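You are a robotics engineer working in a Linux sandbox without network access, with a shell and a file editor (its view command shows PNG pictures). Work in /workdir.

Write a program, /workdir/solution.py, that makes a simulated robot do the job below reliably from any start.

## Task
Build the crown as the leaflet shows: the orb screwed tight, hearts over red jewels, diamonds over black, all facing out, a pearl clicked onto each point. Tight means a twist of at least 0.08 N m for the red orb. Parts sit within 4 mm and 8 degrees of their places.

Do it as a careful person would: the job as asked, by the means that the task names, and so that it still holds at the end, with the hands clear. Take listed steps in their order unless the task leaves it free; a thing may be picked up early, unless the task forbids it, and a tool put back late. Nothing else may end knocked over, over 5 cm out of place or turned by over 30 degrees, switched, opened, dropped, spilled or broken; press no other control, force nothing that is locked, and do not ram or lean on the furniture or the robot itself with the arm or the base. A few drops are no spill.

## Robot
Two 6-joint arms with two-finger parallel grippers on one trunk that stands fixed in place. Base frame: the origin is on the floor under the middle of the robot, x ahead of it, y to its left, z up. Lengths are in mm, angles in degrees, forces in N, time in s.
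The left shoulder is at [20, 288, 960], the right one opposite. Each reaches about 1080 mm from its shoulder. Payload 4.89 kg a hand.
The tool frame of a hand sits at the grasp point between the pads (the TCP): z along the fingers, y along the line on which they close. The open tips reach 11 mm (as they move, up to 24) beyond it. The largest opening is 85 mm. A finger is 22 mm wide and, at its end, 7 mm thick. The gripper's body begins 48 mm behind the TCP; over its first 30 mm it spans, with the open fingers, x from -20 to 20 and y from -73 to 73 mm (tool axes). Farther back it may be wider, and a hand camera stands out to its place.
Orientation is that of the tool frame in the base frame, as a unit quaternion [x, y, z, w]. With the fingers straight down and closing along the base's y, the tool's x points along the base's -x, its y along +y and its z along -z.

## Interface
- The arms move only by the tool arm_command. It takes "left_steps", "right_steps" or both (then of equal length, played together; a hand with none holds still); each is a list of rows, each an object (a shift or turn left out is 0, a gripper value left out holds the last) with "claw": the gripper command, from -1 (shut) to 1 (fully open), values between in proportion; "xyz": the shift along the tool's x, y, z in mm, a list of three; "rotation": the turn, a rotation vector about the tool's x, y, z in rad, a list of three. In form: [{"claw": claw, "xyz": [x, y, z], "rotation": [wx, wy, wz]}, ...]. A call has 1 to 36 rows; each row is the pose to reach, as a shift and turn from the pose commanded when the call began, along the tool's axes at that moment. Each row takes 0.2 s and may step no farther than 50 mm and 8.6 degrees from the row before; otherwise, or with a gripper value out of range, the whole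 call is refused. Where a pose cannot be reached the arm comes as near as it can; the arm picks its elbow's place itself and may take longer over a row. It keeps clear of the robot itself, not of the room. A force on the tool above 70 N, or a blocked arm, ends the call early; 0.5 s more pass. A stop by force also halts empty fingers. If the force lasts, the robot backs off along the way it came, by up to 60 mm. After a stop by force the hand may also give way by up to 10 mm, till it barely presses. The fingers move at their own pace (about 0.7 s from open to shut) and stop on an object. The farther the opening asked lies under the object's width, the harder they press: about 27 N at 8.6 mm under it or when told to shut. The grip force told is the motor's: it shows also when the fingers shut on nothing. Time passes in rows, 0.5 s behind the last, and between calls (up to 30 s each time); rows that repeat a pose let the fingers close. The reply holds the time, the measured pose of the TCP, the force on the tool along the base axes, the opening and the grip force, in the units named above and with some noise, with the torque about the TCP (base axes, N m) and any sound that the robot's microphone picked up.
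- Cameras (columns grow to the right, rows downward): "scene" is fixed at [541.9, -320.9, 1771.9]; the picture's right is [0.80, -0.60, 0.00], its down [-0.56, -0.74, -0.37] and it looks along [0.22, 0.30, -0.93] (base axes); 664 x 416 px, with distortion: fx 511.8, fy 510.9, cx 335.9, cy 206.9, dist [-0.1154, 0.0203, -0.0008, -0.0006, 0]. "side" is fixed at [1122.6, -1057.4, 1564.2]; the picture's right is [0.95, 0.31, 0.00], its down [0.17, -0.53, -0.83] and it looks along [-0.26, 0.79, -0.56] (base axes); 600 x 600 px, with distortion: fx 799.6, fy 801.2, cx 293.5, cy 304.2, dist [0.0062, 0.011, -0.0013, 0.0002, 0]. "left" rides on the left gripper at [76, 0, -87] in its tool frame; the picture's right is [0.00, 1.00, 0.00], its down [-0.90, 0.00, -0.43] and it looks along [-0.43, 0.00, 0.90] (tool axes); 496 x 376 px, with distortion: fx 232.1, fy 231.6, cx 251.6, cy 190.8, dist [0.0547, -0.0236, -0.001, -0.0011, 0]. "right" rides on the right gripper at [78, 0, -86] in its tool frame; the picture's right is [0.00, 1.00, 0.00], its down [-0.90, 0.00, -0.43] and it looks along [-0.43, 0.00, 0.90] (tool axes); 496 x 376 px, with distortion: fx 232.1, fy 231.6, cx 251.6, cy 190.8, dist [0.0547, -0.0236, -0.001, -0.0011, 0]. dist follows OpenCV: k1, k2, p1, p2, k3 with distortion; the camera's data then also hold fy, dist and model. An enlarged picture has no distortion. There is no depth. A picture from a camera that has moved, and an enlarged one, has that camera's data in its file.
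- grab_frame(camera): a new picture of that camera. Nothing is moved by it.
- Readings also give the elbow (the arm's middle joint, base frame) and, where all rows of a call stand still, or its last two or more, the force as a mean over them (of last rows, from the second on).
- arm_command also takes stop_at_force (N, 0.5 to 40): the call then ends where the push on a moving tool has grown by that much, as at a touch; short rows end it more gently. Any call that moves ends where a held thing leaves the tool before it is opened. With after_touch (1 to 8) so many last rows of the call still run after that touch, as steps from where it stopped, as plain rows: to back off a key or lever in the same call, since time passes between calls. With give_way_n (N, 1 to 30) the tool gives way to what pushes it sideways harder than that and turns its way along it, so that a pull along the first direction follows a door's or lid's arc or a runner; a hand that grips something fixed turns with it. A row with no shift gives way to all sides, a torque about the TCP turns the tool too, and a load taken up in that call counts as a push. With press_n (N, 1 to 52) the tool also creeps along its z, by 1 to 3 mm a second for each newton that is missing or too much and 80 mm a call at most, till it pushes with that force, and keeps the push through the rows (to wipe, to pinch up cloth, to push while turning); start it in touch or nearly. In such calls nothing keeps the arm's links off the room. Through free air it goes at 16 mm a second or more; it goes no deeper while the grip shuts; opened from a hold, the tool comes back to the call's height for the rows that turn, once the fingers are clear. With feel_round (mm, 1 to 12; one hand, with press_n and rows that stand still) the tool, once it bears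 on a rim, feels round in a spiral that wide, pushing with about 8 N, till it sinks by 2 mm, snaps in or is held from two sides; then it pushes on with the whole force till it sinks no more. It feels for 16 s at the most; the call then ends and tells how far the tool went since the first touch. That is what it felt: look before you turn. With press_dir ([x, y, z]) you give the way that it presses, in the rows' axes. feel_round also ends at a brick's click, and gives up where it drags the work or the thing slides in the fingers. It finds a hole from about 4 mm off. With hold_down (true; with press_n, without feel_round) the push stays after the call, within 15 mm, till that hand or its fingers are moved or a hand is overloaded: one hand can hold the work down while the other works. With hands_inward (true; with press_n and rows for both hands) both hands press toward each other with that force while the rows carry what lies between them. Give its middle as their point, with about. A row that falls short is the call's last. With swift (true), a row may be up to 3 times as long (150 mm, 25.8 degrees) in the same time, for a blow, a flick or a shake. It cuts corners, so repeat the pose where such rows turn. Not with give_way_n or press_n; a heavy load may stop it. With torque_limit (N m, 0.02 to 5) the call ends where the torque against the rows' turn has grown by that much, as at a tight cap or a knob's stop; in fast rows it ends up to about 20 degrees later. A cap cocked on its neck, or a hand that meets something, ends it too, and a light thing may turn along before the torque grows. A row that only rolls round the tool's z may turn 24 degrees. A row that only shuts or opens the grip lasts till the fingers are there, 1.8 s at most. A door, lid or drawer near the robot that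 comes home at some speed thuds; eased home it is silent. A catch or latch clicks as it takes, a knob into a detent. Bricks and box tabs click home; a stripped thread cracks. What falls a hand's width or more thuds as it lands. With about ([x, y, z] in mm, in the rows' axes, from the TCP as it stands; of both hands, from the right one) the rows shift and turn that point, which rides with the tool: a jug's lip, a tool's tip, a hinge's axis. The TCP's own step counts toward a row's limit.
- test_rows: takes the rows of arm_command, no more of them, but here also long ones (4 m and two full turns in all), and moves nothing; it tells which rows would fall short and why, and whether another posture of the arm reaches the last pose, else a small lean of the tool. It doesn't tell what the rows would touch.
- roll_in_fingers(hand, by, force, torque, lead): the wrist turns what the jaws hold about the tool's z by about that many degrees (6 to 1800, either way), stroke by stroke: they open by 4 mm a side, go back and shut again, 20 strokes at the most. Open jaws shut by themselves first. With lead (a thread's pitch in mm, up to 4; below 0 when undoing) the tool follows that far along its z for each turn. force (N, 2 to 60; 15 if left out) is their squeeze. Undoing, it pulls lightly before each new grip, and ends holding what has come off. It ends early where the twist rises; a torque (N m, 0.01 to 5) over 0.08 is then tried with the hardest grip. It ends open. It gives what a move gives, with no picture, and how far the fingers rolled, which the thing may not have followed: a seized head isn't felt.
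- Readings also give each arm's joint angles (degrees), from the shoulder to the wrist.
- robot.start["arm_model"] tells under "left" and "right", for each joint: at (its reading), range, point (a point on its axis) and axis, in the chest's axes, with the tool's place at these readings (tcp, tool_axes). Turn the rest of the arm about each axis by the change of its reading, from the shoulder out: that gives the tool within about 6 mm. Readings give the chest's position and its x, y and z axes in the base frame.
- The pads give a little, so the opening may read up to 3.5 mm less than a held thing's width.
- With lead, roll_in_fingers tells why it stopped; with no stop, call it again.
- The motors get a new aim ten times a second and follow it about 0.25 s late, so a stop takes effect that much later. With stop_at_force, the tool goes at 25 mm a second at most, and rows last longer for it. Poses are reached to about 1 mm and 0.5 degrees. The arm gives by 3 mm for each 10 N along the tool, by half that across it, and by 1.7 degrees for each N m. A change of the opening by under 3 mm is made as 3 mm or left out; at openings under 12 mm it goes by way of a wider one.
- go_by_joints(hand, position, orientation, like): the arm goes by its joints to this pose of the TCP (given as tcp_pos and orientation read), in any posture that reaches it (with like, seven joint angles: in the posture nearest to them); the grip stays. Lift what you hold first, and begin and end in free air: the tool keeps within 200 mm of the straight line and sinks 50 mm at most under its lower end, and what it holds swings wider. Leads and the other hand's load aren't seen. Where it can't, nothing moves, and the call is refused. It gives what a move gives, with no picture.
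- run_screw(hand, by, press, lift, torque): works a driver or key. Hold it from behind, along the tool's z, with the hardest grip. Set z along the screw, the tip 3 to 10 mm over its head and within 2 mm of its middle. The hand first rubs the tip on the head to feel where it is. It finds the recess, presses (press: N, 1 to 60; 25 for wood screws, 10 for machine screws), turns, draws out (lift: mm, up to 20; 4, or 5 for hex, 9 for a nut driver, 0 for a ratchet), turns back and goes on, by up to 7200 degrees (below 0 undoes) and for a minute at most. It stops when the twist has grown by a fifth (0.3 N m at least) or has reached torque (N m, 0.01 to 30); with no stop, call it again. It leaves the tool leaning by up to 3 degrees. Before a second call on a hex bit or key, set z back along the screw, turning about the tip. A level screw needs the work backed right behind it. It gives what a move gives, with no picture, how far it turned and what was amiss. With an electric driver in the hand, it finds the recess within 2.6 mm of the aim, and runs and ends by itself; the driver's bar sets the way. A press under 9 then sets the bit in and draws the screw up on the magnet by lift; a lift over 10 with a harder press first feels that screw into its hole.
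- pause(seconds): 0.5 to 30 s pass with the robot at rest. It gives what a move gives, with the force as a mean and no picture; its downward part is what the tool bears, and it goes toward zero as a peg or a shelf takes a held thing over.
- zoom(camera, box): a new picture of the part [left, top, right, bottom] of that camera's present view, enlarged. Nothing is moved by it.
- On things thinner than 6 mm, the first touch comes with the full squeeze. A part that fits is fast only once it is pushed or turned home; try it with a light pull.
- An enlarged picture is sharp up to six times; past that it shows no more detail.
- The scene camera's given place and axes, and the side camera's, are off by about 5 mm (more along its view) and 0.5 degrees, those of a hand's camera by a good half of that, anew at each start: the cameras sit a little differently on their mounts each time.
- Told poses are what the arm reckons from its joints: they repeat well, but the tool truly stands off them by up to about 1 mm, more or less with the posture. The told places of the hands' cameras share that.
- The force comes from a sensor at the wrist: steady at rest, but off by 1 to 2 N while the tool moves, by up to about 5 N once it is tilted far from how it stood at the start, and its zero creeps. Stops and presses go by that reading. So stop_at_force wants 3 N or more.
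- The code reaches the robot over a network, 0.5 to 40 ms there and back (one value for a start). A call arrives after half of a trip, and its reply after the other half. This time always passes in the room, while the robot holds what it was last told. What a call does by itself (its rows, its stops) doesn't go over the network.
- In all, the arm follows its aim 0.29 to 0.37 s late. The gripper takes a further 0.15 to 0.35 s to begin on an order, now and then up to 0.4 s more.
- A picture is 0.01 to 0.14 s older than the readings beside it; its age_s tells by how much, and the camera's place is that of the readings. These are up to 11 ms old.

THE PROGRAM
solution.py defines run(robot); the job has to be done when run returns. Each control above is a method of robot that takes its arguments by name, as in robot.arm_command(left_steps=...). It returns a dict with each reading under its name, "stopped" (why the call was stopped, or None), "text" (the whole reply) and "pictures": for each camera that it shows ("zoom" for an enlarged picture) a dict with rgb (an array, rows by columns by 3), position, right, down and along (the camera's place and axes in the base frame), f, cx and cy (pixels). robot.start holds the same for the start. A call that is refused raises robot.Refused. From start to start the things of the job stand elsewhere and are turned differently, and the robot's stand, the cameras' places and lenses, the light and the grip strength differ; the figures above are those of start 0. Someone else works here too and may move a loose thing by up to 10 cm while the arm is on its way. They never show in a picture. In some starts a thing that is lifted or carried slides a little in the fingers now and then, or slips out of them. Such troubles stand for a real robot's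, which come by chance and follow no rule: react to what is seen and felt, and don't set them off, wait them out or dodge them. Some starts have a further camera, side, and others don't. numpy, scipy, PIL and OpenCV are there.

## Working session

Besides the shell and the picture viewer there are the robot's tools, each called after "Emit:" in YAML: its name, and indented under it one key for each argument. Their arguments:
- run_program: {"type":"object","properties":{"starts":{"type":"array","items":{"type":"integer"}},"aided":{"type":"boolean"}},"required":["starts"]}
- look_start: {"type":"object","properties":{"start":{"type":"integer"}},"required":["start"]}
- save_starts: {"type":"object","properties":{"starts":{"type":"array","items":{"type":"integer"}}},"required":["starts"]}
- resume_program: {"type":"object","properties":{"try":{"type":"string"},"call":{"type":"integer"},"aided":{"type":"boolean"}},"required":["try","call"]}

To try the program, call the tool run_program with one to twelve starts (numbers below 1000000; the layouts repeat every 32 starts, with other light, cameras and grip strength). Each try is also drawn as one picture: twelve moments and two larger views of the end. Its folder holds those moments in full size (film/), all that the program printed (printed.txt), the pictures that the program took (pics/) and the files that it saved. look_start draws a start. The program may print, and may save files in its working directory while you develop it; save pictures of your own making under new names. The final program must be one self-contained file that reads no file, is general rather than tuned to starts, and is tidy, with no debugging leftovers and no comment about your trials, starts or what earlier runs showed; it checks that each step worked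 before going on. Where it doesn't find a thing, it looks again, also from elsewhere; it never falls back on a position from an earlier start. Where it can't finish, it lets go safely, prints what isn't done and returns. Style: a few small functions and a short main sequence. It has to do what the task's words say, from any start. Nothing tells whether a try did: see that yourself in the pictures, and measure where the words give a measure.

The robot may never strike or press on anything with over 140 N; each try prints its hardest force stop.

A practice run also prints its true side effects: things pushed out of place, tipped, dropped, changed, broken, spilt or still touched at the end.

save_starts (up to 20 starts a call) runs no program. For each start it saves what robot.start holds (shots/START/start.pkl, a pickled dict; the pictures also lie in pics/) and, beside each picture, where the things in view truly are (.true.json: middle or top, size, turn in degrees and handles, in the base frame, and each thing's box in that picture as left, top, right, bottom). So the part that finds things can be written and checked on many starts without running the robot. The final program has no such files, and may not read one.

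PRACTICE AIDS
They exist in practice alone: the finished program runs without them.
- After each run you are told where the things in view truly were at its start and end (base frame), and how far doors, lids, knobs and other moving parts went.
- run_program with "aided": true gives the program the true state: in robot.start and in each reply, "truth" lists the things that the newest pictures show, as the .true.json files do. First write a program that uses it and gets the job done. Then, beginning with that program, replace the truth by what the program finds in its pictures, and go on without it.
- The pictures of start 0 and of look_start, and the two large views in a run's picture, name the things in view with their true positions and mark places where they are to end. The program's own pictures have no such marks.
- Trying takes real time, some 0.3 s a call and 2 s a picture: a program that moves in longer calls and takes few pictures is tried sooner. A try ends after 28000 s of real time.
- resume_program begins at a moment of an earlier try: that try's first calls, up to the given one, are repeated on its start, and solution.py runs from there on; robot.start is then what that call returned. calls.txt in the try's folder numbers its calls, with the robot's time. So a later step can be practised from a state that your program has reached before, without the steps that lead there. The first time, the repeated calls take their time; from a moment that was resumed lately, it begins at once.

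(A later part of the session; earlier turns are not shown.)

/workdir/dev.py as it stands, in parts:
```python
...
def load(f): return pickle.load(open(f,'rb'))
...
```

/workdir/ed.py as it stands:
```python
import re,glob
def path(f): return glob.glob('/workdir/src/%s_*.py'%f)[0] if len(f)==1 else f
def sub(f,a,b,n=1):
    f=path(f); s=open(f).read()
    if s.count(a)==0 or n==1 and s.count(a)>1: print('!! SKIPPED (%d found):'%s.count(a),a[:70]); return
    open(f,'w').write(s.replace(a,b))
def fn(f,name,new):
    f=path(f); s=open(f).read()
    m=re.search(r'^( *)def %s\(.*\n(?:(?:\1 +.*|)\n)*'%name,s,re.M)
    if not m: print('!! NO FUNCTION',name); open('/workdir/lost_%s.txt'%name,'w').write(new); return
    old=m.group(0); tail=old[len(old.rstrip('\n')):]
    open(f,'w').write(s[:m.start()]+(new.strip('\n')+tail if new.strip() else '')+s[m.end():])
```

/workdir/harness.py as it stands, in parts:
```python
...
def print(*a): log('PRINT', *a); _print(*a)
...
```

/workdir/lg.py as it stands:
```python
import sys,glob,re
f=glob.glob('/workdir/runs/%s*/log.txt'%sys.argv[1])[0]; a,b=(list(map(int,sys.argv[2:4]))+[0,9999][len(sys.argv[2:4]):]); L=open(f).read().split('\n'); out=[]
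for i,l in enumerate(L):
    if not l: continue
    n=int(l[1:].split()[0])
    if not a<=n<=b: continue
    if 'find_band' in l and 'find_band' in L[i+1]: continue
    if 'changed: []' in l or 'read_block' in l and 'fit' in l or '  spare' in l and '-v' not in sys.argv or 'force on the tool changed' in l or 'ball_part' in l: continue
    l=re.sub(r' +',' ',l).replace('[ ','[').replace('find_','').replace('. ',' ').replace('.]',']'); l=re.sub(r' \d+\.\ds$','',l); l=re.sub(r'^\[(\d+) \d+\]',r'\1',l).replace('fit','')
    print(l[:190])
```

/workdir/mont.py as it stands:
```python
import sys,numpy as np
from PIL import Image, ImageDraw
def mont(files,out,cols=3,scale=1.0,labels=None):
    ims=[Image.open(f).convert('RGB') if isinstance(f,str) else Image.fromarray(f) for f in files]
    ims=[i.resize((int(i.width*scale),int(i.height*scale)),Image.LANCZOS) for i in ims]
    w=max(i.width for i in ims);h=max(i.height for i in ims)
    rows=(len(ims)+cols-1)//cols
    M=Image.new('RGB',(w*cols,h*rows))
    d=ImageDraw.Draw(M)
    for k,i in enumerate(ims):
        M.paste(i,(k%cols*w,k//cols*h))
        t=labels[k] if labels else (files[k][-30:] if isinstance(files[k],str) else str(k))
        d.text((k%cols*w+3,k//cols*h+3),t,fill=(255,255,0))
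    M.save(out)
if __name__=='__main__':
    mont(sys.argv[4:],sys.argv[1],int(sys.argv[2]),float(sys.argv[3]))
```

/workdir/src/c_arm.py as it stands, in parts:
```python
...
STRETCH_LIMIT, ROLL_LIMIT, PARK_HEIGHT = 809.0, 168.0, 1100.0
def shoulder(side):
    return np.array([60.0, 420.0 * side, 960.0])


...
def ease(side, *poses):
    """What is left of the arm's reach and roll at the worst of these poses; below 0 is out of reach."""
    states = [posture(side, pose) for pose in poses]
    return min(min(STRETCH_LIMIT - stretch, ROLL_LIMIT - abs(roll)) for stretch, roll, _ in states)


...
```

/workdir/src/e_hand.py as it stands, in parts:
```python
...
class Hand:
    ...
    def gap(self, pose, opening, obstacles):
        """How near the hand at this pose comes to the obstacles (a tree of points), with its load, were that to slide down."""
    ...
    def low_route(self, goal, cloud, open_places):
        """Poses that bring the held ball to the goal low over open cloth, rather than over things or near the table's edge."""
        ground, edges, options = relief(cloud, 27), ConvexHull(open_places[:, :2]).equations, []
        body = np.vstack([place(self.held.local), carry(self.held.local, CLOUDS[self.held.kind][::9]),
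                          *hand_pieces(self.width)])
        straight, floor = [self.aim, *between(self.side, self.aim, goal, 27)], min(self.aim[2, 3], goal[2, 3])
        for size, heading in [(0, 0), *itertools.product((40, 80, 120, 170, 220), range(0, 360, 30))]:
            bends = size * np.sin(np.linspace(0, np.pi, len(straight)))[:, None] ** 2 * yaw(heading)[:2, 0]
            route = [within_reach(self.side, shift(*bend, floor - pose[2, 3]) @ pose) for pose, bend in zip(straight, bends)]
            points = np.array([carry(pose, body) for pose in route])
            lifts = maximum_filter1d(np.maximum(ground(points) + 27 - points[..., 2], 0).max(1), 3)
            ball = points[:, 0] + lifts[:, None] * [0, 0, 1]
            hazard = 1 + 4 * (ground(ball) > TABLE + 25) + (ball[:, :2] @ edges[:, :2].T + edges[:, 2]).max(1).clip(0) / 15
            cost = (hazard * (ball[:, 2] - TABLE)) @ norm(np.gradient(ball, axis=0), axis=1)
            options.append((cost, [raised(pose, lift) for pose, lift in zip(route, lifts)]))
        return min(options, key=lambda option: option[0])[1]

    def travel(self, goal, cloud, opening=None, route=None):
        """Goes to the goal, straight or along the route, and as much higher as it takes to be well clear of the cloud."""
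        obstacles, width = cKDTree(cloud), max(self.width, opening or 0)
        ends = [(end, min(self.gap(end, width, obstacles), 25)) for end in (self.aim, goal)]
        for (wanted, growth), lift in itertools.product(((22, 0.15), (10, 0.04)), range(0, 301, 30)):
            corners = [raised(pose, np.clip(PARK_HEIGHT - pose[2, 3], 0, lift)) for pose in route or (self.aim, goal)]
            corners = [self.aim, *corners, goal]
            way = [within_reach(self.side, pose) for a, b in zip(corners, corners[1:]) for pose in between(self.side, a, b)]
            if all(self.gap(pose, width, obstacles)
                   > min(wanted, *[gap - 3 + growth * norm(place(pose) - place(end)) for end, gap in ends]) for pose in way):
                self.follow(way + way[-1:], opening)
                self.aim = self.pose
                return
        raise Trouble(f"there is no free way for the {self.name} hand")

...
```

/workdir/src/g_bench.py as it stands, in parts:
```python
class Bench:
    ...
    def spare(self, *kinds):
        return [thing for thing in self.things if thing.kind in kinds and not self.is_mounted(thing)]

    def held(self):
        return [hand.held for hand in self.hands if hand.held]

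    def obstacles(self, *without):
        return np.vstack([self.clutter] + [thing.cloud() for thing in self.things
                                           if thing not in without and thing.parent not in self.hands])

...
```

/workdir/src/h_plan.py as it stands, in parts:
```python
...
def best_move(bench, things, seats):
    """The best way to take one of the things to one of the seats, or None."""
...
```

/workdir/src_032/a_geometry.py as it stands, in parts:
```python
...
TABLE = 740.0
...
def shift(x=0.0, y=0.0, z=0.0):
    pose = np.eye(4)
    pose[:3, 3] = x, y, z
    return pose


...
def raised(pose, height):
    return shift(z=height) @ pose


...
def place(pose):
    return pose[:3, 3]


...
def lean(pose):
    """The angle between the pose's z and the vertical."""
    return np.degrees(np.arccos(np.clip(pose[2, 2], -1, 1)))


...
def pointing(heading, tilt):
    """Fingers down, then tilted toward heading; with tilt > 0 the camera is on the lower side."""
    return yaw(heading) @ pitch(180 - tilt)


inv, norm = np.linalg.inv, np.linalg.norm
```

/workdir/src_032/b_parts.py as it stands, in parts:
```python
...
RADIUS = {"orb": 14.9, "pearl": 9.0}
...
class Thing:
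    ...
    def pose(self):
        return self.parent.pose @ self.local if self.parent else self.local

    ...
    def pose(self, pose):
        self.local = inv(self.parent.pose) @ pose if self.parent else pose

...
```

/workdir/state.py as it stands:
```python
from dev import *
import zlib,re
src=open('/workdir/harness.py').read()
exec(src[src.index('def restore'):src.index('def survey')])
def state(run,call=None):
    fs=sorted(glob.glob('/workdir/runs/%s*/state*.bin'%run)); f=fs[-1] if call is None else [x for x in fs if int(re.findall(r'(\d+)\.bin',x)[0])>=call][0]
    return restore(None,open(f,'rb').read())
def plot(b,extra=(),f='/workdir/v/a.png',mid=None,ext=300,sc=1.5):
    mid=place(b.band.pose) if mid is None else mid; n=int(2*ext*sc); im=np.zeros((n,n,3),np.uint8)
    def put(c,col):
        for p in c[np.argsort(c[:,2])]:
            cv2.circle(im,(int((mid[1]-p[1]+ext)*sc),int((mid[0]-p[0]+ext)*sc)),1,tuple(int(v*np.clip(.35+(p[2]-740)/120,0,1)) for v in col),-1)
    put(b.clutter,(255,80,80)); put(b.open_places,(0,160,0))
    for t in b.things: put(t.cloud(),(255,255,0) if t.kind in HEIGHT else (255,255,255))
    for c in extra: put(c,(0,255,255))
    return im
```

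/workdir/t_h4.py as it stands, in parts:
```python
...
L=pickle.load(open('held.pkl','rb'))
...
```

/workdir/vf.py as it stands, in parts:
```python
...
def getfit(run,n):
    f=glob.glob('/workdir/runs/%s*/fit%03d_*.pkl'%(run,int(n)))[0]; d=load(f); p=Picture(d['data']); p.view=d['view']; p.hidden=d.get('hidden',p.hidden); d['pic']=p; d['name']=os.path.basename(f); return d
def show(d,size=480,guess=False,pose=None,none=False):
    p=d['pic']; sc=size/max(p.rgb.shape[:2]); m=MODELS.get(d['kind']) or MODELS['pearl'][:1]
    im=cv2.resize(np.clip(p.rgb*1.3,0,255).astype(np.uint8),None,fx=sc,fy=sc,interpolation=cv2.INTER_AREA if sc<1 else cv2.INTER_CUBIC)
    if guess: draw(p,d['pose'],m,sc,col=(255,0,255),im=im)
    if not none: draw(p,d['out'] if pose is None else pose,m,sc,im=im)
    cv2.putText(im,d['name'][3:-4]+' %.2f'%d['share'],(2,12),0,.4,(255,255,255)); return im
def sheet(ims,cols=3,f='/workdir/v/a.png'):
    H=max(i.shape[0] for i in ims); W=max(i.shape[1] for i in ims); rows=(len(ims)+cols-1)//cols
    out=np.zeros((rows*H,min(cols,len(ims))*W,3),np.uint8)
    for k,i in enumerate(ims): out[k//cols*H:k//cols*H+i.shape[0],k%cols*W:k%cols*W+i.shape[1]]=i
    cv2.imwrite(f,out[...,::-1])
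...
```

```bash
cd /workdir && cat src/a_geometry.py src/d_sight.py; cat vf.py dev.py
```

```text
"""Builds the costume crown: the orb, three hearts, three diamonds, six pearls.

Lengths are in mm and angles in degrees. A pose is a 4x4 matrix in the base frame.
"""
import collections
import contextlib
import copy
import functools
import itertools

import cv2
import numpy as np
from scipy.ndimage import gaussian_filter1d, maximum_filter1d
from scipy.spatial import ConvexHull, cKDTree
from scipy.spatial.transform import Rotation

TABLE = 740.0


class Trouble(Exception):
    """A step did not work out; the bench is looked over again before the next try."""


# ---------------------------------------------------------------- poses

def shift(x=0.0, y=0.0, z=0.0):
    pose = np.eye(4)
    pose[:3, 3] = x, y, z
    return pose


def spin(rotvec):
    pose = np.eye(4)
    pose[:3, :3] = Rotation.from_rotvec(rotvec, degrees=True).as_matrix()
    return pose


def yaw(angle):
    return spin([0, 0, angle])


def pitch(angle):
    return spin([0, angle, 0])


def raised(pose, height):
    return shift(z=height) @ pose


def carry(pose, points):
    return np.asarray(points, float) @ pose[:3, :3].T + pose[:3, 3]


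def place(pose):
    return pose[:3, 3]


def rotvec(pose):
    return Rotation.from_matrix(pose[:3, :3]).as_rotvec(degrees=True)


def azimuth(vector):
    return np.degrees(np.arctan2(vector[1], vector[0]))


def lean(pose):
    """The angle between the pose's z and the vertical."""
    return np.degrees(np.arccos(np.clip(pose[2, 2], -1, 1)))


def levelled(pose, height=0.0):
    """The pose set upright at this height over the table."""
    return shift(*place(pose)[:2], TABLE + height) @ yaw(azimuth(pose[:3, 0]))


def differs(pose, other, distance, angle):
    return norm(place(pose) - place(other)) > distance or norm(rotvec(inv(other) @ pose)) > angle


def wrap(angle, period=360):
    return (angle + period / 2) % period - period / 2


def pointing(heading, tilt):
    """Fingers down, then tilted toward heading; with tilt > 0 the camera is on the lower side."""
    return yaw(heading) @ pitch(180 - tilt)


inv, norm = np.linalg.inv, np.linalg.norm


# ---------------------------------------------------------------- pictures

# For each material the bounds of green / red, of blue / green and of the brightness.
MATERIALS = {
    "cloth": ((1.08, 9), (0.45, 1.0), (15, 300)),
    "gold": ((0.3, 9), (0, 0.38), (15, 300)),
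    "gleam": ((0.55, 1.0), (0, 0.56), (90, 300)),
    "wood": ((0.45, 0.85), (0, 0.7), (25, 300)),
    "red": ((0, 0.45), (0.45, 9), (25, 300)),
    "glossy red": ((0, 0.8), (0.45, 9), (25, 300)),
    "white": ((0.78, 1.1), (0.68, 1.2), (75, 300)),
    "pale": ((0.72, 1.1), (0.62, 1.2), (45, 300)),
    "pad": ((0.78, 1.1), (0.68, 1.2), (45, 300)),
}


def likeness(rgb, material):
    """How much these colours are those of the material, from 0 to 1."""
    red, green, blue = np.moveaxis(rgb + 4, -1, 0)
    result = 1.0
    for value, (low, high), soft in zip((green / red, blue / green, rgb.max(-1)), MATERIALS[material], (0.1, 0.14, 20)):
        result = result * np.clip(np.minimum(value - low if low else soft, high - value) / soft + 0.5, 0, 1)
    return result


class Picture:
    def __init__(self, data):
        self.rgb = cv2.GaussianBlur(data["rgb"].astype(np.float32), (0, 0), 0.6)
        self.rgb *= 55 / np.clip(np.median(self.rgb.max(-1)), 12, 55)  # brightens a dark picture
        self.view = shift(*data["position"])
        self.view[:3, :3] = np.transpose([data["right"], data["down"], data["along"]])
        self.focal, self.middle = np.array([data["f"], data.get("fy", data["f"])]), np.array([data["cx"], data["cy"]])
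        self.distortion = data.get("dist", np.zeros(5))
        self.hidden = np.zeros(self.rgb.shape[:2], np.uint8)

    def project(self, points):
        seen = (points - place(self.view)) @ self.view[:3, :3]
        flat = np.clip(seen[..., :2] / np.maximum(seen[..., 2:], 1), -1.3, 1.3)
        square = (flat ** 2).sum(-1, keepdims=True)
        k1, k2, p1, p2, _ = self.distortion
        bent = flat * (1 + k1 * square + k2 * square ** 2 + 2 * flat @ [[p2], [p1]]) + square * [p2, p1]
        return bent * self.focal + self.middle

    def sample(self, pixels):
        """The colours at a table of pixel places; black outside the picture."""
        return cv2.remap(self.rgb, pixels.astype(np.float32), None, cv2.INTER_LINEAR)

    def shows(self, points, material):
        """For each of a table of points, how much it looks like the material."""
        return likeness(self.sample(self.project(np.array(points, ndmin=3))), material)

    def hide(self, pose, pieces, margin=3):
        """Marks the pixels that these pieces cover as telling nothing about other things."""
        for piece in pieces:
            hull = cv2.convexHull(self.project(carry(pose, piece)).round().astype(np.int32))
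            cv2.polylines(cv2.fillConvexPoly(self.hidden, hull, 1), [hull], True, 1, 2 * margin)

    def covers(self, pixels):
        return cv2.remap(self.hidden, np.array(pixels, np.float32, ndmin=3), None, cv2.INTER_NEAREST) > 0


class Map:
    """A picture redrawn as a map of the level at some height over the table."""

    def __init__(self, picture, height, middle=(770, 0), extent=(500, 750), step=2.0):
        xs, ys = [np.arange(m - e, m + e, step) for m, e in zip(middle, extent)]
        self.points = np.stack(np.meshgrid(xs, ys, [TABLE + height], indexing="ij"), -1)[:, :, 0]
        self.rgb, self.step = picture.sample(picture.project(self.points)), step

    def mask(self, material):
        return likeness(self.rgb, material).astype(np.float32)

    def mean(self, material, zone, size, angle=0):
        """For each place, the material's share of the zone(x, y) laid there at this angle."""
        span = np.arange(-(size // self.step), size // self.step + 1) * self.step
        grid = carry(yaw(-angle), box(span, span, [0])).reshape(len(span), len(span), 3)
        kernel = zone(grid[..., 0], grid[..., 1]).astype(np.float32)
        return cv2.filter2D(self.mask(material), -1, kernel / kernel.sum(), borderType=cv2.BORDER_CONSTANT)

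    def ring(self, material, inner, outer):
        return self.mean(material, lambda x, y: (inner <= np.hypot(x, y)) & (np.hypot(x, y) <= outer), outer)

    def peaks(self, score, least, spacing):
        """The cells of the highest scores, best first."""
        score, found = score.copy(), []
        while score.max() > least:
            found.append(np.unravel_index(score.argmax(), score.shape))
            score[norm(self.points - self.points[found[-1]], axis=-1) < spacing] = 0
        return found


def outline(picture, pose, pieces):
    """Points round the pieces' joint outline: their places on the thing, outward directions and piece numbers."""
    hulls, samples = [], []
    for number, piece in enumerate(pieces):
        pixels = picture.project(carry(pose, piece))
        ring = cv2.convexHull(pixels.astype(np.float32), returnPoints=False)[:, 0]
        sides = pixels[np.roll(ring, -1)] - pixels[ring]
        lengths = norm(sides, axis=1)
        outward = sides[:, ::-1] * [1, -1] / np.maximum(lengths, 1e-9)[:, None]
        hulls.append((outward, (pixels[ring] * outward).sum(1)))
        along = np.interp(np.arange(1, lengths.sum(), 3), np.r_[0, lengths.cumsum()], np.arange(len(ring) + 1))
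        side, part = along.astype(int), along[:, None] % 1
        points = piece[ring[side]] * (1 - part) + piece[np.roll(ring, -1)[side]] * part
        samples.append(np.c_[points, outward[side], np.full(len(side), number)])
    samples = np.vstack(samples)
    beyond = picture.project(carry(pose, samples[:, :3])) + samples[:, 3:5]
    keep = ((beyond > 5) & (beyond < np.array(picture.rgb.shape[1::-1]) - 5)).all(1)
    keep &= ~picture.covers(beyond)[0]
    for outward, offsets in hulls:
        keep &= (beyond @ outward.T - offsets).max(1) > 0
    return samples[keep, :3], samples[keep, 3:5], samples[keep, 5].astype(int)


OFFSETS = np.arange(-45, 45.1, 0.5)
BLURS = ((14, 10, 7, 5), (5, 3.5, 2.5, 1.8), (1.8, 1.4, 1.1, 1.0))  # how far, in pixels, an edge draws the outline


def edges_across(picture, pixels, outward, materials, depth):
    """For each outline point and each of OFFSETS: how well an edge there suits the border of its material.

    The colours on the two sides of an edge are taken depth steps away from it.
    """
    strips = picture.sample(pixels[:, None] + OFFSETS[:, None] * outward[:, None])
    change = norm(gaussian_filter1d(strips, 2, axis=1, order=1), axis=-1)
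    body = np.zeros_like(change)
    for material in set(materials):
        rows = materials == material
        body[rows] = likeness(strips[rows], material) * strips[rows].max(-1)
    inner, outer = np.roll(body, depth, axis=1), np.roll(body, -depth, axis=1)
    suits = np.clip(2 * (inner - outer) / (inner + outer + 20), 0, 1)
    peak = (change >= np.roll(change, 1, axis=1)) & (change > np.roll(change, -1, axis=1))
    foremost = change / (maximum_filter1d(change, 2 * depth, axis=1) + 0.01)
    return peak * foremost * change ** 2 / (change ** 2 + 1.5) * (0.1 + 0.9 * suits)


def settle(picture, model, moved, step, stages):
    """Draws the outline of the model at the pose moved(step) onto the edges near it."""
    pieces, materials = zip(*model)
    depth = int(np.clip(2 * picture.focal[0] / norm(place(moved(step)) - place(picture.view)), 5, 16))
    for blurs in stages:
        points, outward, numbers = outline(picture, moved(step), pieces)
        if len(points) < 20:
            return 0.0, step
        pixels = picture.project(carry(moved(step), points))
        slopes = np.array([((picture.project(carry(moved(step + nudge), points)) - pixels) * outward).sum(1)
                           for nudge in 0.01 * np.eye(6)]).T / 0.01
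        edges, change = edges_across(picture, pixels, outward, np.array(materials)[numbers], depth), np.zeros(6)
        for blur in np.repeat(blurs, 5):
            pull = edges * np.exp(-0.5 * ((OFFSETS - (slopes @ change)[:, None]) / blur) ** 2)
            weight = 0.3 / blur ** 2 / (pull.sum(1) + 0.3)
            change = np.linalg.solve((slopes.T * (weight * pull.sum(1))) @ slopes + np.eye(6),
                                     slopes.T @ (weight * (pull @ OFFSETS)) - step)
        step = step + change
    return pull.max(1).mean(), step


def fit(picture, pose, model, spread, pivot=(0, 0, 0), tries=8):
    """The pose near the given one that best lays the model's outline on edges, and the share that lies on them.

    spread tells how unsure the given pose is: along its axes, and about them through the pivot.
    """
    def moved(step):
        return pose @ shift(*(pivot + step[:3] * spread[:3])) @ spin(step[3:] * spread[3:]) @ inv(shift(*pivot))

    starts = np.r_[np.zeros((1, 6)), np.random.default_rng(0).normal(size=(4 * tries, 6))]
    results = [settle(picture, model, moved, start, BLURS) for start in starts[:tries]]
    results += [settle(picture, model, moved, start, BLURS[-1:]) for start in starts[:4 * tries - 4]]
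    share, step = max(results, key=lambda result: result[0] - 0.002 * result[1] @ result[1])
    return moved(step), share
from dev import *
# usage: vf.py RUN n n n ...   shows the fits (cyan: result; magenta: start guess if -g)
def getfit(run,n):
    f=glob.glob('/workdir/runs/%s*/fit%03d_*.pkl'%(run,int(n)))[0]; d=load(f); p=Picture(d['data']); p.view=d['view']; p.hidden=d.get('hidden',p.hidden); d['pic']=p; d['name']=os.path.basename(f); return d
def show(d,size=480,guess=False,pose=None,none=False):
    p=d['pic']; sc=size/max(p.rgb.shape[:2]); m=MODELS.get(d['kind']) or MODELS['pearl'][:1]
    im=cv2.resize(np.clip(p.rgb*1.3,0,255).astype(np.uint8),None,fx=sc,fy=sc,interpolation=cv2.INTER_AREA if sc<1 else cv2.INTER_CUBIC)
    if guess: draw(p,d['pose'],m,sc,col=(255,0,255),im=im)
    if not none: draw(p,d['out'] if pose is None else pose,m,sc,im=im)
    cv2.putText(im,d['name'][3:-4]+' %.2f'%d['share'],(2,12),0,.4,(255,255,255)); return im
def sheet(ims,cols=3,f='/workdir/v/a.png'):
    H=max(i.shape[0] for i in ims); W=max(i.shape[1] for i in ims); rows=(len(ims)+cols-1)//cols
    out=np.zeros((rows*H,min(cols,len(ims))*W,3),np.uint8)
    for k,i in enumerate(ims): out[k//cols*H:k//cols*H+i.shape[0],k%cols*W:k%cols*W+i.shape[1]]=i
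    cv2.imwrite(f,out[...,::-1])
if __name__=='__main__':
    a=[x for x in sys.argv[2:] if x[0]!='-']; size=next((int(x[2:]) for x in sys.argv if x.startswith('-s')),420)
    sheet([show(getfit(sys.argv[1],n),size,'-g' in sys.argv,none='-n' in sys.argv) for n in a],max(1,1300//size))
import sys,time,pickle,glob,os
exec(''.join(open(f).read() for f in sorted(glob.glob('/workdir/src/[a-z]_*.py'))))
from mont import mont
np.set_printoptions(linewidth=200,suppress=True,precision=2)
def load(f): return pickle.load(open(f,'rb'))
def draw(pic,pose,model,scale=1,gain=1.4,col=(0,255,255),im=None):
    if im is None: im=cv2.resize(np.clip(pic.rgb*gain,0,255).astype(np.uint8),None,fx=scale,fy=scale,interpolation=cv2.INTER_CUBIC)
    pts,_,_=outline(pic,pose,[m[0] for m in model])
    for u,v in (pic.project(carry(pose,pts))+.5)*scale-.5:
        cv2.circle(im,(int(round(u)),int(round(v))),0,col,-1)
    return im
def scan(pic,pose,a,b,w=(0,0,0),n=600,least=.12):
    a,b,w=[np.array(v,float) for v in(a,b,w)]
    t=np.linspace(0,1,n); pts=a+t[None,:,None]*(b-a)+np.linspace(-1,1,9)[:,None,None]*w
    s=pic.sample(pic.project(carry(pose,pts))).mean(0); g=norm(gaussian_filter1d(s,3,axis=0,order=1),axis=1)
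    k=np.argmax(abs(b-a))
    return [(round(float(pts[4,i,k]),2),round(float(g[i]/g.max()),1)) for i in range(1,n-1) if g[i]>g[i-1] and g[i]>=g[i+1] and g[i]>least*g.max()]
def flatview(pic,pose,ax,ay,xr,yr,res=.1,gain=1.4,grid=5,off=(0,0,0)):
    xs=np.arange(*xr,res); ys=np.arange(yr[1],yr[0],-res)
    pts=np.array(off,float)+xs[None,:,None]*np.eye(3)[ax]+ys[:,None,None]*np.eye(3)[ay]
    im=np.clip(pic.sample(pic.project(carry(pose,pts)))*gain,0,255).astype(np.uint8); ov=im.copy()
    for g in range(-200,200,grid):
        x=int(round((g-xr[0])/res)); y=int(round((yr[1]-g)/res))
        cv2.line(ov,(x,0),(x,9999),(0,255,255)); cv2.line(ov,(0,y),(9999,y),(0,255,255))
        cv2.putText(im,str(g),(x+2,11),0,.35,(255,255,255)); cv2.putText(im,str(g),(1,y-2),0,.35,(255,255,255))
    return cv2.addWeighted(im,.8,ov,.2,0)
```

```bash
cd /workdir && grep -h -o -E "\('(pearl|red orb)', \[[0-9, -]+\], -?[0-9]+, [0-9]+\)" runs/*/log.txt | awk -F'[][]' '{split($2,a,","); split($3,b,","); gsub(/[ )]/,"",b[3]); if (a[3]+0<765) print substr($1,3,5), a[3]+0, b[3]}' | sort | uniq -c | sort -k2,2 -k4,4n
```

```text
     16 pearl 750 0
      6 pearl 749 71
      1 pearl 749 72
      1 pearl 749 74
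      5 pearl 749 82
      2 pearl 749 105
      1 pearl 755 139
      3 pearl 749 139
      1 pearl 750 180
      2 red o 14 83
      1 red o 753 79
      1 red o 754 82
     21 red o 754 83
      1 red o 758 143
      1 red o 759 180
     45 red o 759 0
```

```bash
cd /workdir && export OMP_NUM_THREADS=1 && python3 - <<'E'
from vf import *
ims=[]
for run,n in [('035_start1046',13),('035_start1046',17),('035_start1046',20),('035_start1031',10),('035_start1031',14),('035_start1031',17)]:
    d=getfit(run,n); ims.append(show(d,420)); print(d['name'],d['shares'][:3],place(d['pose']),lean(d['pose']),place(d['out']), [(t['centre'],t['tilt'],t['yaw']) for t in d['truth'] if t['name']=='pearl'][:6])
sheet(ims,3)
E
```

```text
fit013_find_ball_pearl.pkl [np.float64(0.6515231030022663), np.float64(0.4535981838591778), np.float64(0.36976486503843203)] [ 686.05 -216.4   746.09] 180.0 [ 685.07 -214.85  748.82] [([978.0, 26.0, 750.0], 0, 21.0), ([656.0, 42.0, 750.0], 0, -37.0), ([731.0, 331.0, 750.0], 0, -29.0), ([685.0, -215.0, 749.0], 139, 143.0), ([781.0, 304.0, 750.0], 0, 170.0), ([947.0, -479.0, 749.0], 82, 33.0)]
fit017_find_ball_pearl.pkl [np.float64(0.6106405726690854), np.float64(0.5569450638038624), np.float64(0.45515334743842023)] [ 685.02 -214.9   748.88] 79.09120619461115 [ 685.72 -215.18  748.55] [([978.0, 26.0, 750.0], 0, 21.0), ([656.0, 42.0, 750.0], 0, -37.0), ([731.0, 331.0, 750.0], 0, -29.0), ([685.0, -215.0, 749.0], 139, 143.0), ([781.0, 304.0, 750.0], 0, 170.0), ([947.0, -479.0, 749.0], 82, 33.0)]
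fit020_find_ball_pearl.pkl [np.float64(0.06358563399532517), np.float64(0.06582692412648523), 0.0] [ 684.85 -214.68  748.86] 79.07790194126352 [ 684.85 -214.68  748.86] [([978.0, 26.0, 750.0], 0, 21.0), ([656.0, 42.0, 750.0], 0, -37.0), ([731.0, 331.0, 750.0], 0, -29.0), ([685.0, -215.0, 749.0], 139, 143.0), ([781.0, 304.0, 750.0], 0, 170.0), ([947.0, -479.0, 749.0], 82, 33.0)]
fit010_find_ball_pearl.pkl [np.float64(0.6230673714565222), np.float64(0.3271561388151943), np.float64(0.3062409453678265)] [ 970. -160.  751.] 0.0 [ 975.44 -164.06  749.17] [([1009.0, 207.0, 750.0], 0, 105.0), ([976.0, -165.0, 749.0], 139, -128.0), ([894.0, 257.0, 750.0], 0, -69.0), ([1008.0, -23.0, 750.0], 0, 177.0), ([718.0, 200.0, 750.0], 0, 138.0), ([1097.0, -401.0, 749.0], 71, -46.0)]
fit014_find_ball_pearl.pkl [np.float64(0.04165288277433933), np.float64(0.0239443632919698), 0.0] [ 975.44 -164.06  749.17] 80.03992735092578 [ 975.44 -164.06  749.17] [([1009.0, 207.0, 750.0], 0, 105.0), ([976.0, -165.0, 749.0], 139, -128.0), ([894.0, 257.0, 750.0], 0, -69.0), ([1000.0, -563.0, 749.0], 71, 163.0), ([718.0, 200.0, 750.0], 0, 138.0), ([1097.0, -401.0, 749.0], 71, -46.0)]
fit017_find_ball_pearl.pkl [np.float64(0.04593507229878486), np.float64(0.012673290684007238), np.float64(0.01370832516362429)] [ 975.44 -164.06  749.17] 80.03992735092578 [ 975.44 -164.06  749.17] [([1009.0, 207.0, 750.0], 0, 105.0), ([976.0, -165.0, 749.0], 139, -128.0), ([894.0, 257.0, 750.0], 0, -69.0), ([1000.0, -563.0, 749.0], 71, 163.0), ([718.0, 200.0, 750.0], 0, 138.0), ([1097.0, -401.0, 749.0], 71, -46.0)]
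```

View /workdir/v/a.png

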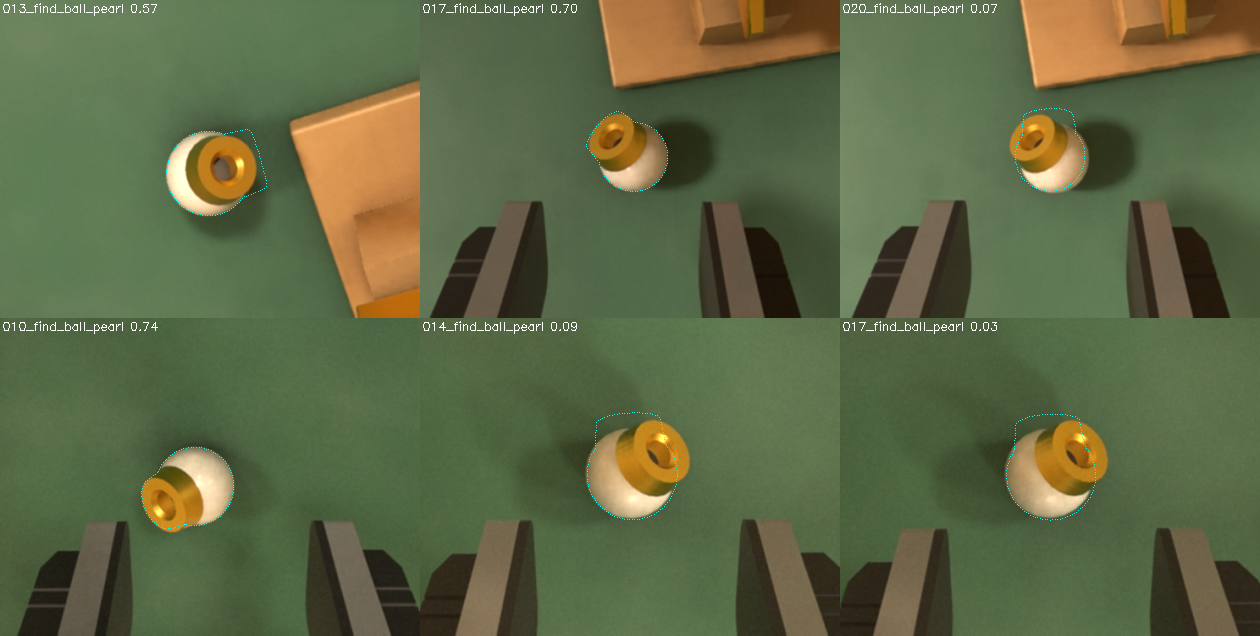

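```bash
cd /workdir && export OMP_NUM_THREADS=1 && python3 lg.py 035_start1046 | grep -n -E "orb|survey" | sed -n 12,40p; python3 lg.py 035_start1046 215 250
```

```text
89:189 == survey; left: o s h h h d d d p p p p p p
100:210 take 0.31 right orb at [722 -384 754.9] tilt 15 roll -2 -> [722 -384 754.9] tilt 15 roll -2
101:212 036_ball_orb q 0.80 err [-1.1 -0.1 0.5] dyaw 0.0 lean 83.4/83
103:212 == survey; left: o s h h h d d d p p p p p p
108:225 take -0.00 right orb at [723.1 -384.2 755 ] tilt 45 roll -138 -> [723.1 -384.2 755 ] tilt 45 roll -138
109:228 039_ball_orb q 0.73 err [-0.1 -0.6 0.7] dyaw 0.0 lean 82.7/83
112:241 changed: [('red orb', [831, -331, 759], 66, 0)]
113:241 == survey; left: o s h h h d d d p p p p p p
118:253 take 0.20 right orb at [832 -330 754.9] tilt 15 roll 3 -> [832 -330 754.9] tilt 15 roll 3
119:255 042_ball_orb q 0.73 err [-0.4 0.3 0.7] dyaw 0.0 lean 0.0/0
122:261 == survey; left: o s h h h d d d p p p p p p
123:263 changed: [('red orb', [379, -499, 1080], 67, 15)]
128:274 == survey; left: o s h h h d d d p p p p p p
133:288 == survey; left: o s h h h d d d p p p p p p
138:302 == survey; left: o s h h h d d d p p p p p p
143:316 == survey; left: o s h h h d d d p p p p p p
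148:330 == survey; left: o s h h h d d d p p p p p p
153:344 == survey; left: o s h h h d d d p p p p p p
158:358 == survey; left: o s h h h d d d p p p p p p
163:372 == survey; left: o s h h h d d d p p p p p p
168:386 == survey; left: o s h h h d d d p p p p p p
173:400 == survey; left: o s h h h d d d p p p p p p
178:414 == survey; left: o s h h h d d d p p p p p p
183:428 == survey; left: o s h h h d d d p p p p p p
188:442 == survey; left: o s h h h d d d p p p p p p
224 037_match_pearl [686 -216] (array([686.1, -216.6, 746.4]), np.float64(0.0), 'err [1.1 -1.6 -1.6] dyaw 0.0 lean 180.0/139')
225 038_ball_pearl q 0.58 err [0 0.9 -0.3] dyaw 0.0 lean 79.1/139
225 take -0.00 right orb at [723.1 -384.2 755 ] tilt 45 roll -138 -> [723.1 -384.2 755 ] tilt 45 roll -138
228 039_ball_orb q 0.73 err [-0.1 -0.6 0.7] dyaw 0.0 lean 82.7/83
230 touch False off [-1.1 0.3 -0.3] F [0.2 1 1.2] Tz -0.06 w 48.3
232 -> (True, 29.6)
241 changed: [('red orb', [831, -331, 759], 66, 0)]
241 == survey; left: o s h h h d d d p p p p p p
242 spot_changes pearl
242 -> [[686.0, -216.0]]
```

```bash
cd /workdir && export OMP_NUM_THREADS=1 && cat > t_n.py <<'E'
from state import *
import dev
def fol(self,poses,opening=None,**k): self.pose=self.aim=poses[-1]
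dev.Hand.follow=fol
for run,c in (('035_start1046',241),('035_start1031',225)):
    b=state(run,c); bench=b; k='orb'; h,v=35,25*(run[-1]=='6')
    t=b.spare('orb')[0]
    if run[-1]=='6': t.pose=shift(831,-331,740+23.8)
    spot = max([s for s in bench.open_places if s[0] < 1000 and abs(s[1]) < 520], key=lambda s: min(norm(bench.obstacles()[:, :2] - s[:2], axis=1).min(), 110) - 0.01 * s[0] + 0.3 * min(40, -(ConvexHull(bench.open_places[:, :2]).equations @ [*s[:2], 1]).max()))
    side = 1 if spot[1] > 0 else -1
    m=best_move(b,[t],[t]); hand=m.hand; hand.pose=hand.aim=raised(t.pose@m.grip,35); hand.width=29.6; t.parent=hand; t.local=inv(m.grip); hand.held=t
    tool = pointing(0, 25); tool = shift(*(spot + [0, 0, h + RADIUS[k]] - place(tool @ hand.held.local))) @ tool
    goal=shift(*(-np.array([0,-side,0]) * v * 3)) @ tool
    print(run,hand.name,spot,place(goal),'ease',ease(hand.side,goal))
    cloud=b.obstacles(); T=cKDTree(cloud); route=hand.low_route(goal,cloud,b.open_places)
    print([(place(p).round().tolist(),round(hand.gap(p,29.6,T))) for p in [hand.aim]+route+[goal]])
    for r in (route,None):
        hand.pose=hand.aim=raised(t.pose,0)@m.grip if 0 else hand.aim
        s=hand.aim
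        try: hand.travel(goal,cloud,None,r); print('ok')
        except Trouble as e: print(e)
        hand.pose=hand.aim=s
E
python3 t_n.py
```

```text
Traceback (most recent call last):
  File "/workdir/t_n.py", line 7, in <module>
    t=b.spare('orb')[0]
      ~~~~~~~~~~~~~~^^^
IndexError: list index out of range
```

```bash
cd /workdir && export OMP_NUM_THREADS=1 && sed -i "s/    t=b.spare('orb')\[0\]/    if not b.spare('orb'): b.things.append(Thing('orb',np.eye(4)))\n    t=b.spare('orb')[0]/" t_n.py && python3 t_n.py
```

```text
035_start1046 right [950. 230. 740.] [943.33 305.   804.21] ease -155.11727755435004
[([827.0, -331.0, 814.0], 50), ([827.0, -331.0, 806.0], 50), ([828.0, -330.0, 806.0], 50), ([830.0, -328.0, 806.0], 50), ([835.0, -325.0, 806.0], 50), ([840.0, -321.0, 806.0], 50), ([848.0, -315.0, 806.0], 50), ([856.0, -308.0, 806.0], 50), ([866.0, -299.0, 806.0], 50), ([876.0, -289.0, 806.0], 50), ([887.0, -277.0, 806.0], 43), ([899.0, -264.0, 834.0], 40), ([911.0, -250.0, 834.0], 35), ([922.0, -234.0, 834.0], 37), ([934.0, -217.0, 834.0], 46), ([945.0, -198.0, 836.0], 40), ([955.0, -178.0, 837.0], 32), ([965.0, -157.0, 838.0], 29), ([973.0, -134.0, 838.0], 29), ([981.0, -110.0, 838.0], 42), ([987.0, -86.0, 806.0], 41), ([983.0, -63.0, 806.0], 45), ([975.0, -42.0, 813.0], 49), ([966.0, -20.0, 828.0], 43), ([956.0, 1.0, 852.0], 40), ([946.0, 22.0, 852.0], 32), ([934.0, 42.0, 852.0], 28), ([924.0, 63.0, 852.0], 28), ([914.0, 83.0, 852.0], 29), ([903.0, 102.0, 852.0], 31), ([891.0, 119.0, 852.0], 35), ([880.0, 135.0, 852.0], 41), ([869.0, 149.0, 856.0], 41), ([860.0, 163.0, 856.0], 34), ([851.0, 175.0, 870.0], 36), ([843.0, 184.0, 904.0], 42), ([835.0, 192.0, 911.0], 37), ([831.0, 198.0, 918.0], 37), ([827.0, 203.0, 918.0], 33), ([823.0, 205.0, 918.0], 31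), ([823.0, 206.0, 918.0], 31), ([943.0, 305.0, 804.0], 50)]
there is no free way for the right hand
there is no free way for the right hand
035_start1031 left [ 990. -450.  740.] [ 983.04 -450.    804.26] ease -285.732000812269
[([642.0, 123.0, 799.0], 38), ([642.0, 123.0, 799.0], 38), ([642.0, 122.0, 799.0], 38), ([642.0, 119.0, 799.0], 40), ([641.0, 115.0, 799.0], 42), ([639.0, 109.0, 799.0], 45), ([638.0, 101.0, 799.0], 48), ([636.0, 91.0, 799.0], 47), ([635.0, 80.0, 799.0], 45), ([634.0, 68.0, 799.0], 42), ([633.0, 54.0, 799.0], 40), ([632.0, 39.0, 799.0], 40), ([633.0, 22.0, 799.0], 41), ([634.0, 5.0, 799.0], 43), ([637.0, -14.0, 800.0], 41), ([640.0, -34.0, 801.0], 39), ([645.0, -54.0, 828.0], 42), ([652.0, -75.0, 831.0], 37), ([660.0, -97.0, 841.0], 40), ([669.0, -119.0, 842.0], 34), ([680.0, -141.0, 843.0], 31), ([688.0, -160.0, 843.0], 32), ([692.0, -172.0, 843.0], 36), ([694.0, -182.0, 829.0], 32), ([700.0, -193.0, 825.0], 37), ([705.0, -202.0, 808.0], 37), ([711.0, -211.0, 808.0], 41), ([715.0, -216.0, 829.0], 38), ([722.0, -223.0, 854.0], 39), ([729.0, -230.0, 854.0], 33), ([735.0, -235.0, 870.0], 39), ([742.0, -239.0, 874.0], 38), ([747.0, -242.0, 880.0], 39), ([753.0, -246.0, 880.0], 37), ([758.0, -248.0, 880.0], 37), ([762.0, -249.0, 879.0], 37), ([765.0, -250.0, 878.0], 38), ([769.0, -252.0, 875.0], 37), ([771.0, -252.0, 875.0], 37), ([773.0, -253.0, 874.0], 35), ([774.0, -254.0, 874.0], 34), ([776.0, -255.0, 873.0], 33), ([983.0, -450.0, 804.0], 50)]
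there is no free way for the left hand
there is no free way for the left hand
```

```bash
cd /workdir && export OMP_NUM_THREADS=1 && cp -r src src_pre20 && cat > e20.py <<'E'
from ed import *
sub('e',"""            hazard = 1 + 4 * (ground(ball) > TABLE + 25) + (ball[:, :2] @ edges[:, :2].T + edges[:, 2]).max(1).clip(0) / 15
""","""            outward = np.maximum((ball[:, :2] @ edges[:, :2].T + edges[:, 2]).max(1) + 30,
                                 norm(ball - shoulder(self.side), axis=1) - 880)
            hazard = 1 + np.minimum(ground(ball) - TABLE, 100) / 20 + outward.clip(0) / 15
""")
sub('e',"""        for (wanted, growth), lift in itertools.product(((22, 0.15), (10, 0.04)), range(0, 301, 30)):
            corners = [raised(pose, np.clip(PARK_HEIGHT - pose[2, 3], 0, lift)) for pose in route or (self.aim, goal)]
            corners = [self.aim, *corners, goal]
""","""        courses = filter(None, (route, (self.aim, goal)))
        for (wanted, growth), course, lift in itertools.product(((22, 0.15), (10, 0.04)), courses, range(0, 301, 30)):
            corners = [self.aim, *[raised(pose, np.clip(PARK_HEIGHT - pose[2, 3], 0, lift)) for pose in course], goal]
""")
E
python3 e20.py; ls runs/*/fit*_find_ball_*.pkl | wc -l; cat > t_b0.py <<'E'
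from dev import *
import collections
C=collections.Counter(); L=[]
for f in sorted(glob.glob('runs/*/fit*_find_ball_*.pkl')):
    try: d=load(f)
    except Exception: continue
    if 'shares' not in d or 'hand' not in d: C['old']+=1; continue
    T=[t for t in d['truth'] if t['name'].endswith(d['kind'])]
    t=min(T,key=lambda t:norm(np.subtract(t['centre'],place(d['pose']))),default=None)
    tilt=t['tilt'] if t and norm(np.subtract(t['centre'],place(d['pose'])))<40 else None
    C[d['kind'],tilt,round(lean(d['out'])/10)*10]+=1; L.append((f,d['kind'],tilt,lean(d['out']),d['share']))
for k in sorted(C,key=str): print(k,C[k])
pickle.dump(L,open('balls.pkl','wb'))
E
python3 t_b0.py
```

```text
966
('orb', 0, 0) 81
('orb', 143, 80) 3
('orb', 180, 180) 1
('orb', 79, 80) 2
('orb', 82, 80) 2
('orb', 83, 0) 2
('orb', 83, 80) 120
('orb', None, 0) 19
('orb', None, 80) 26
('pearl', 0, 0) 159
('pearl', 105, 80) 3
('pearl', 139, 80) 37
('pearl', 180, 0) 13
('pearl', 180, 80) 2
('pearl', 71, 0) 2
('pearl', 71, 80) 12
('pearl', 74, 80) 2
('pearl', 82, 80) 6
('pearl', None, 0) 135
old 339
```

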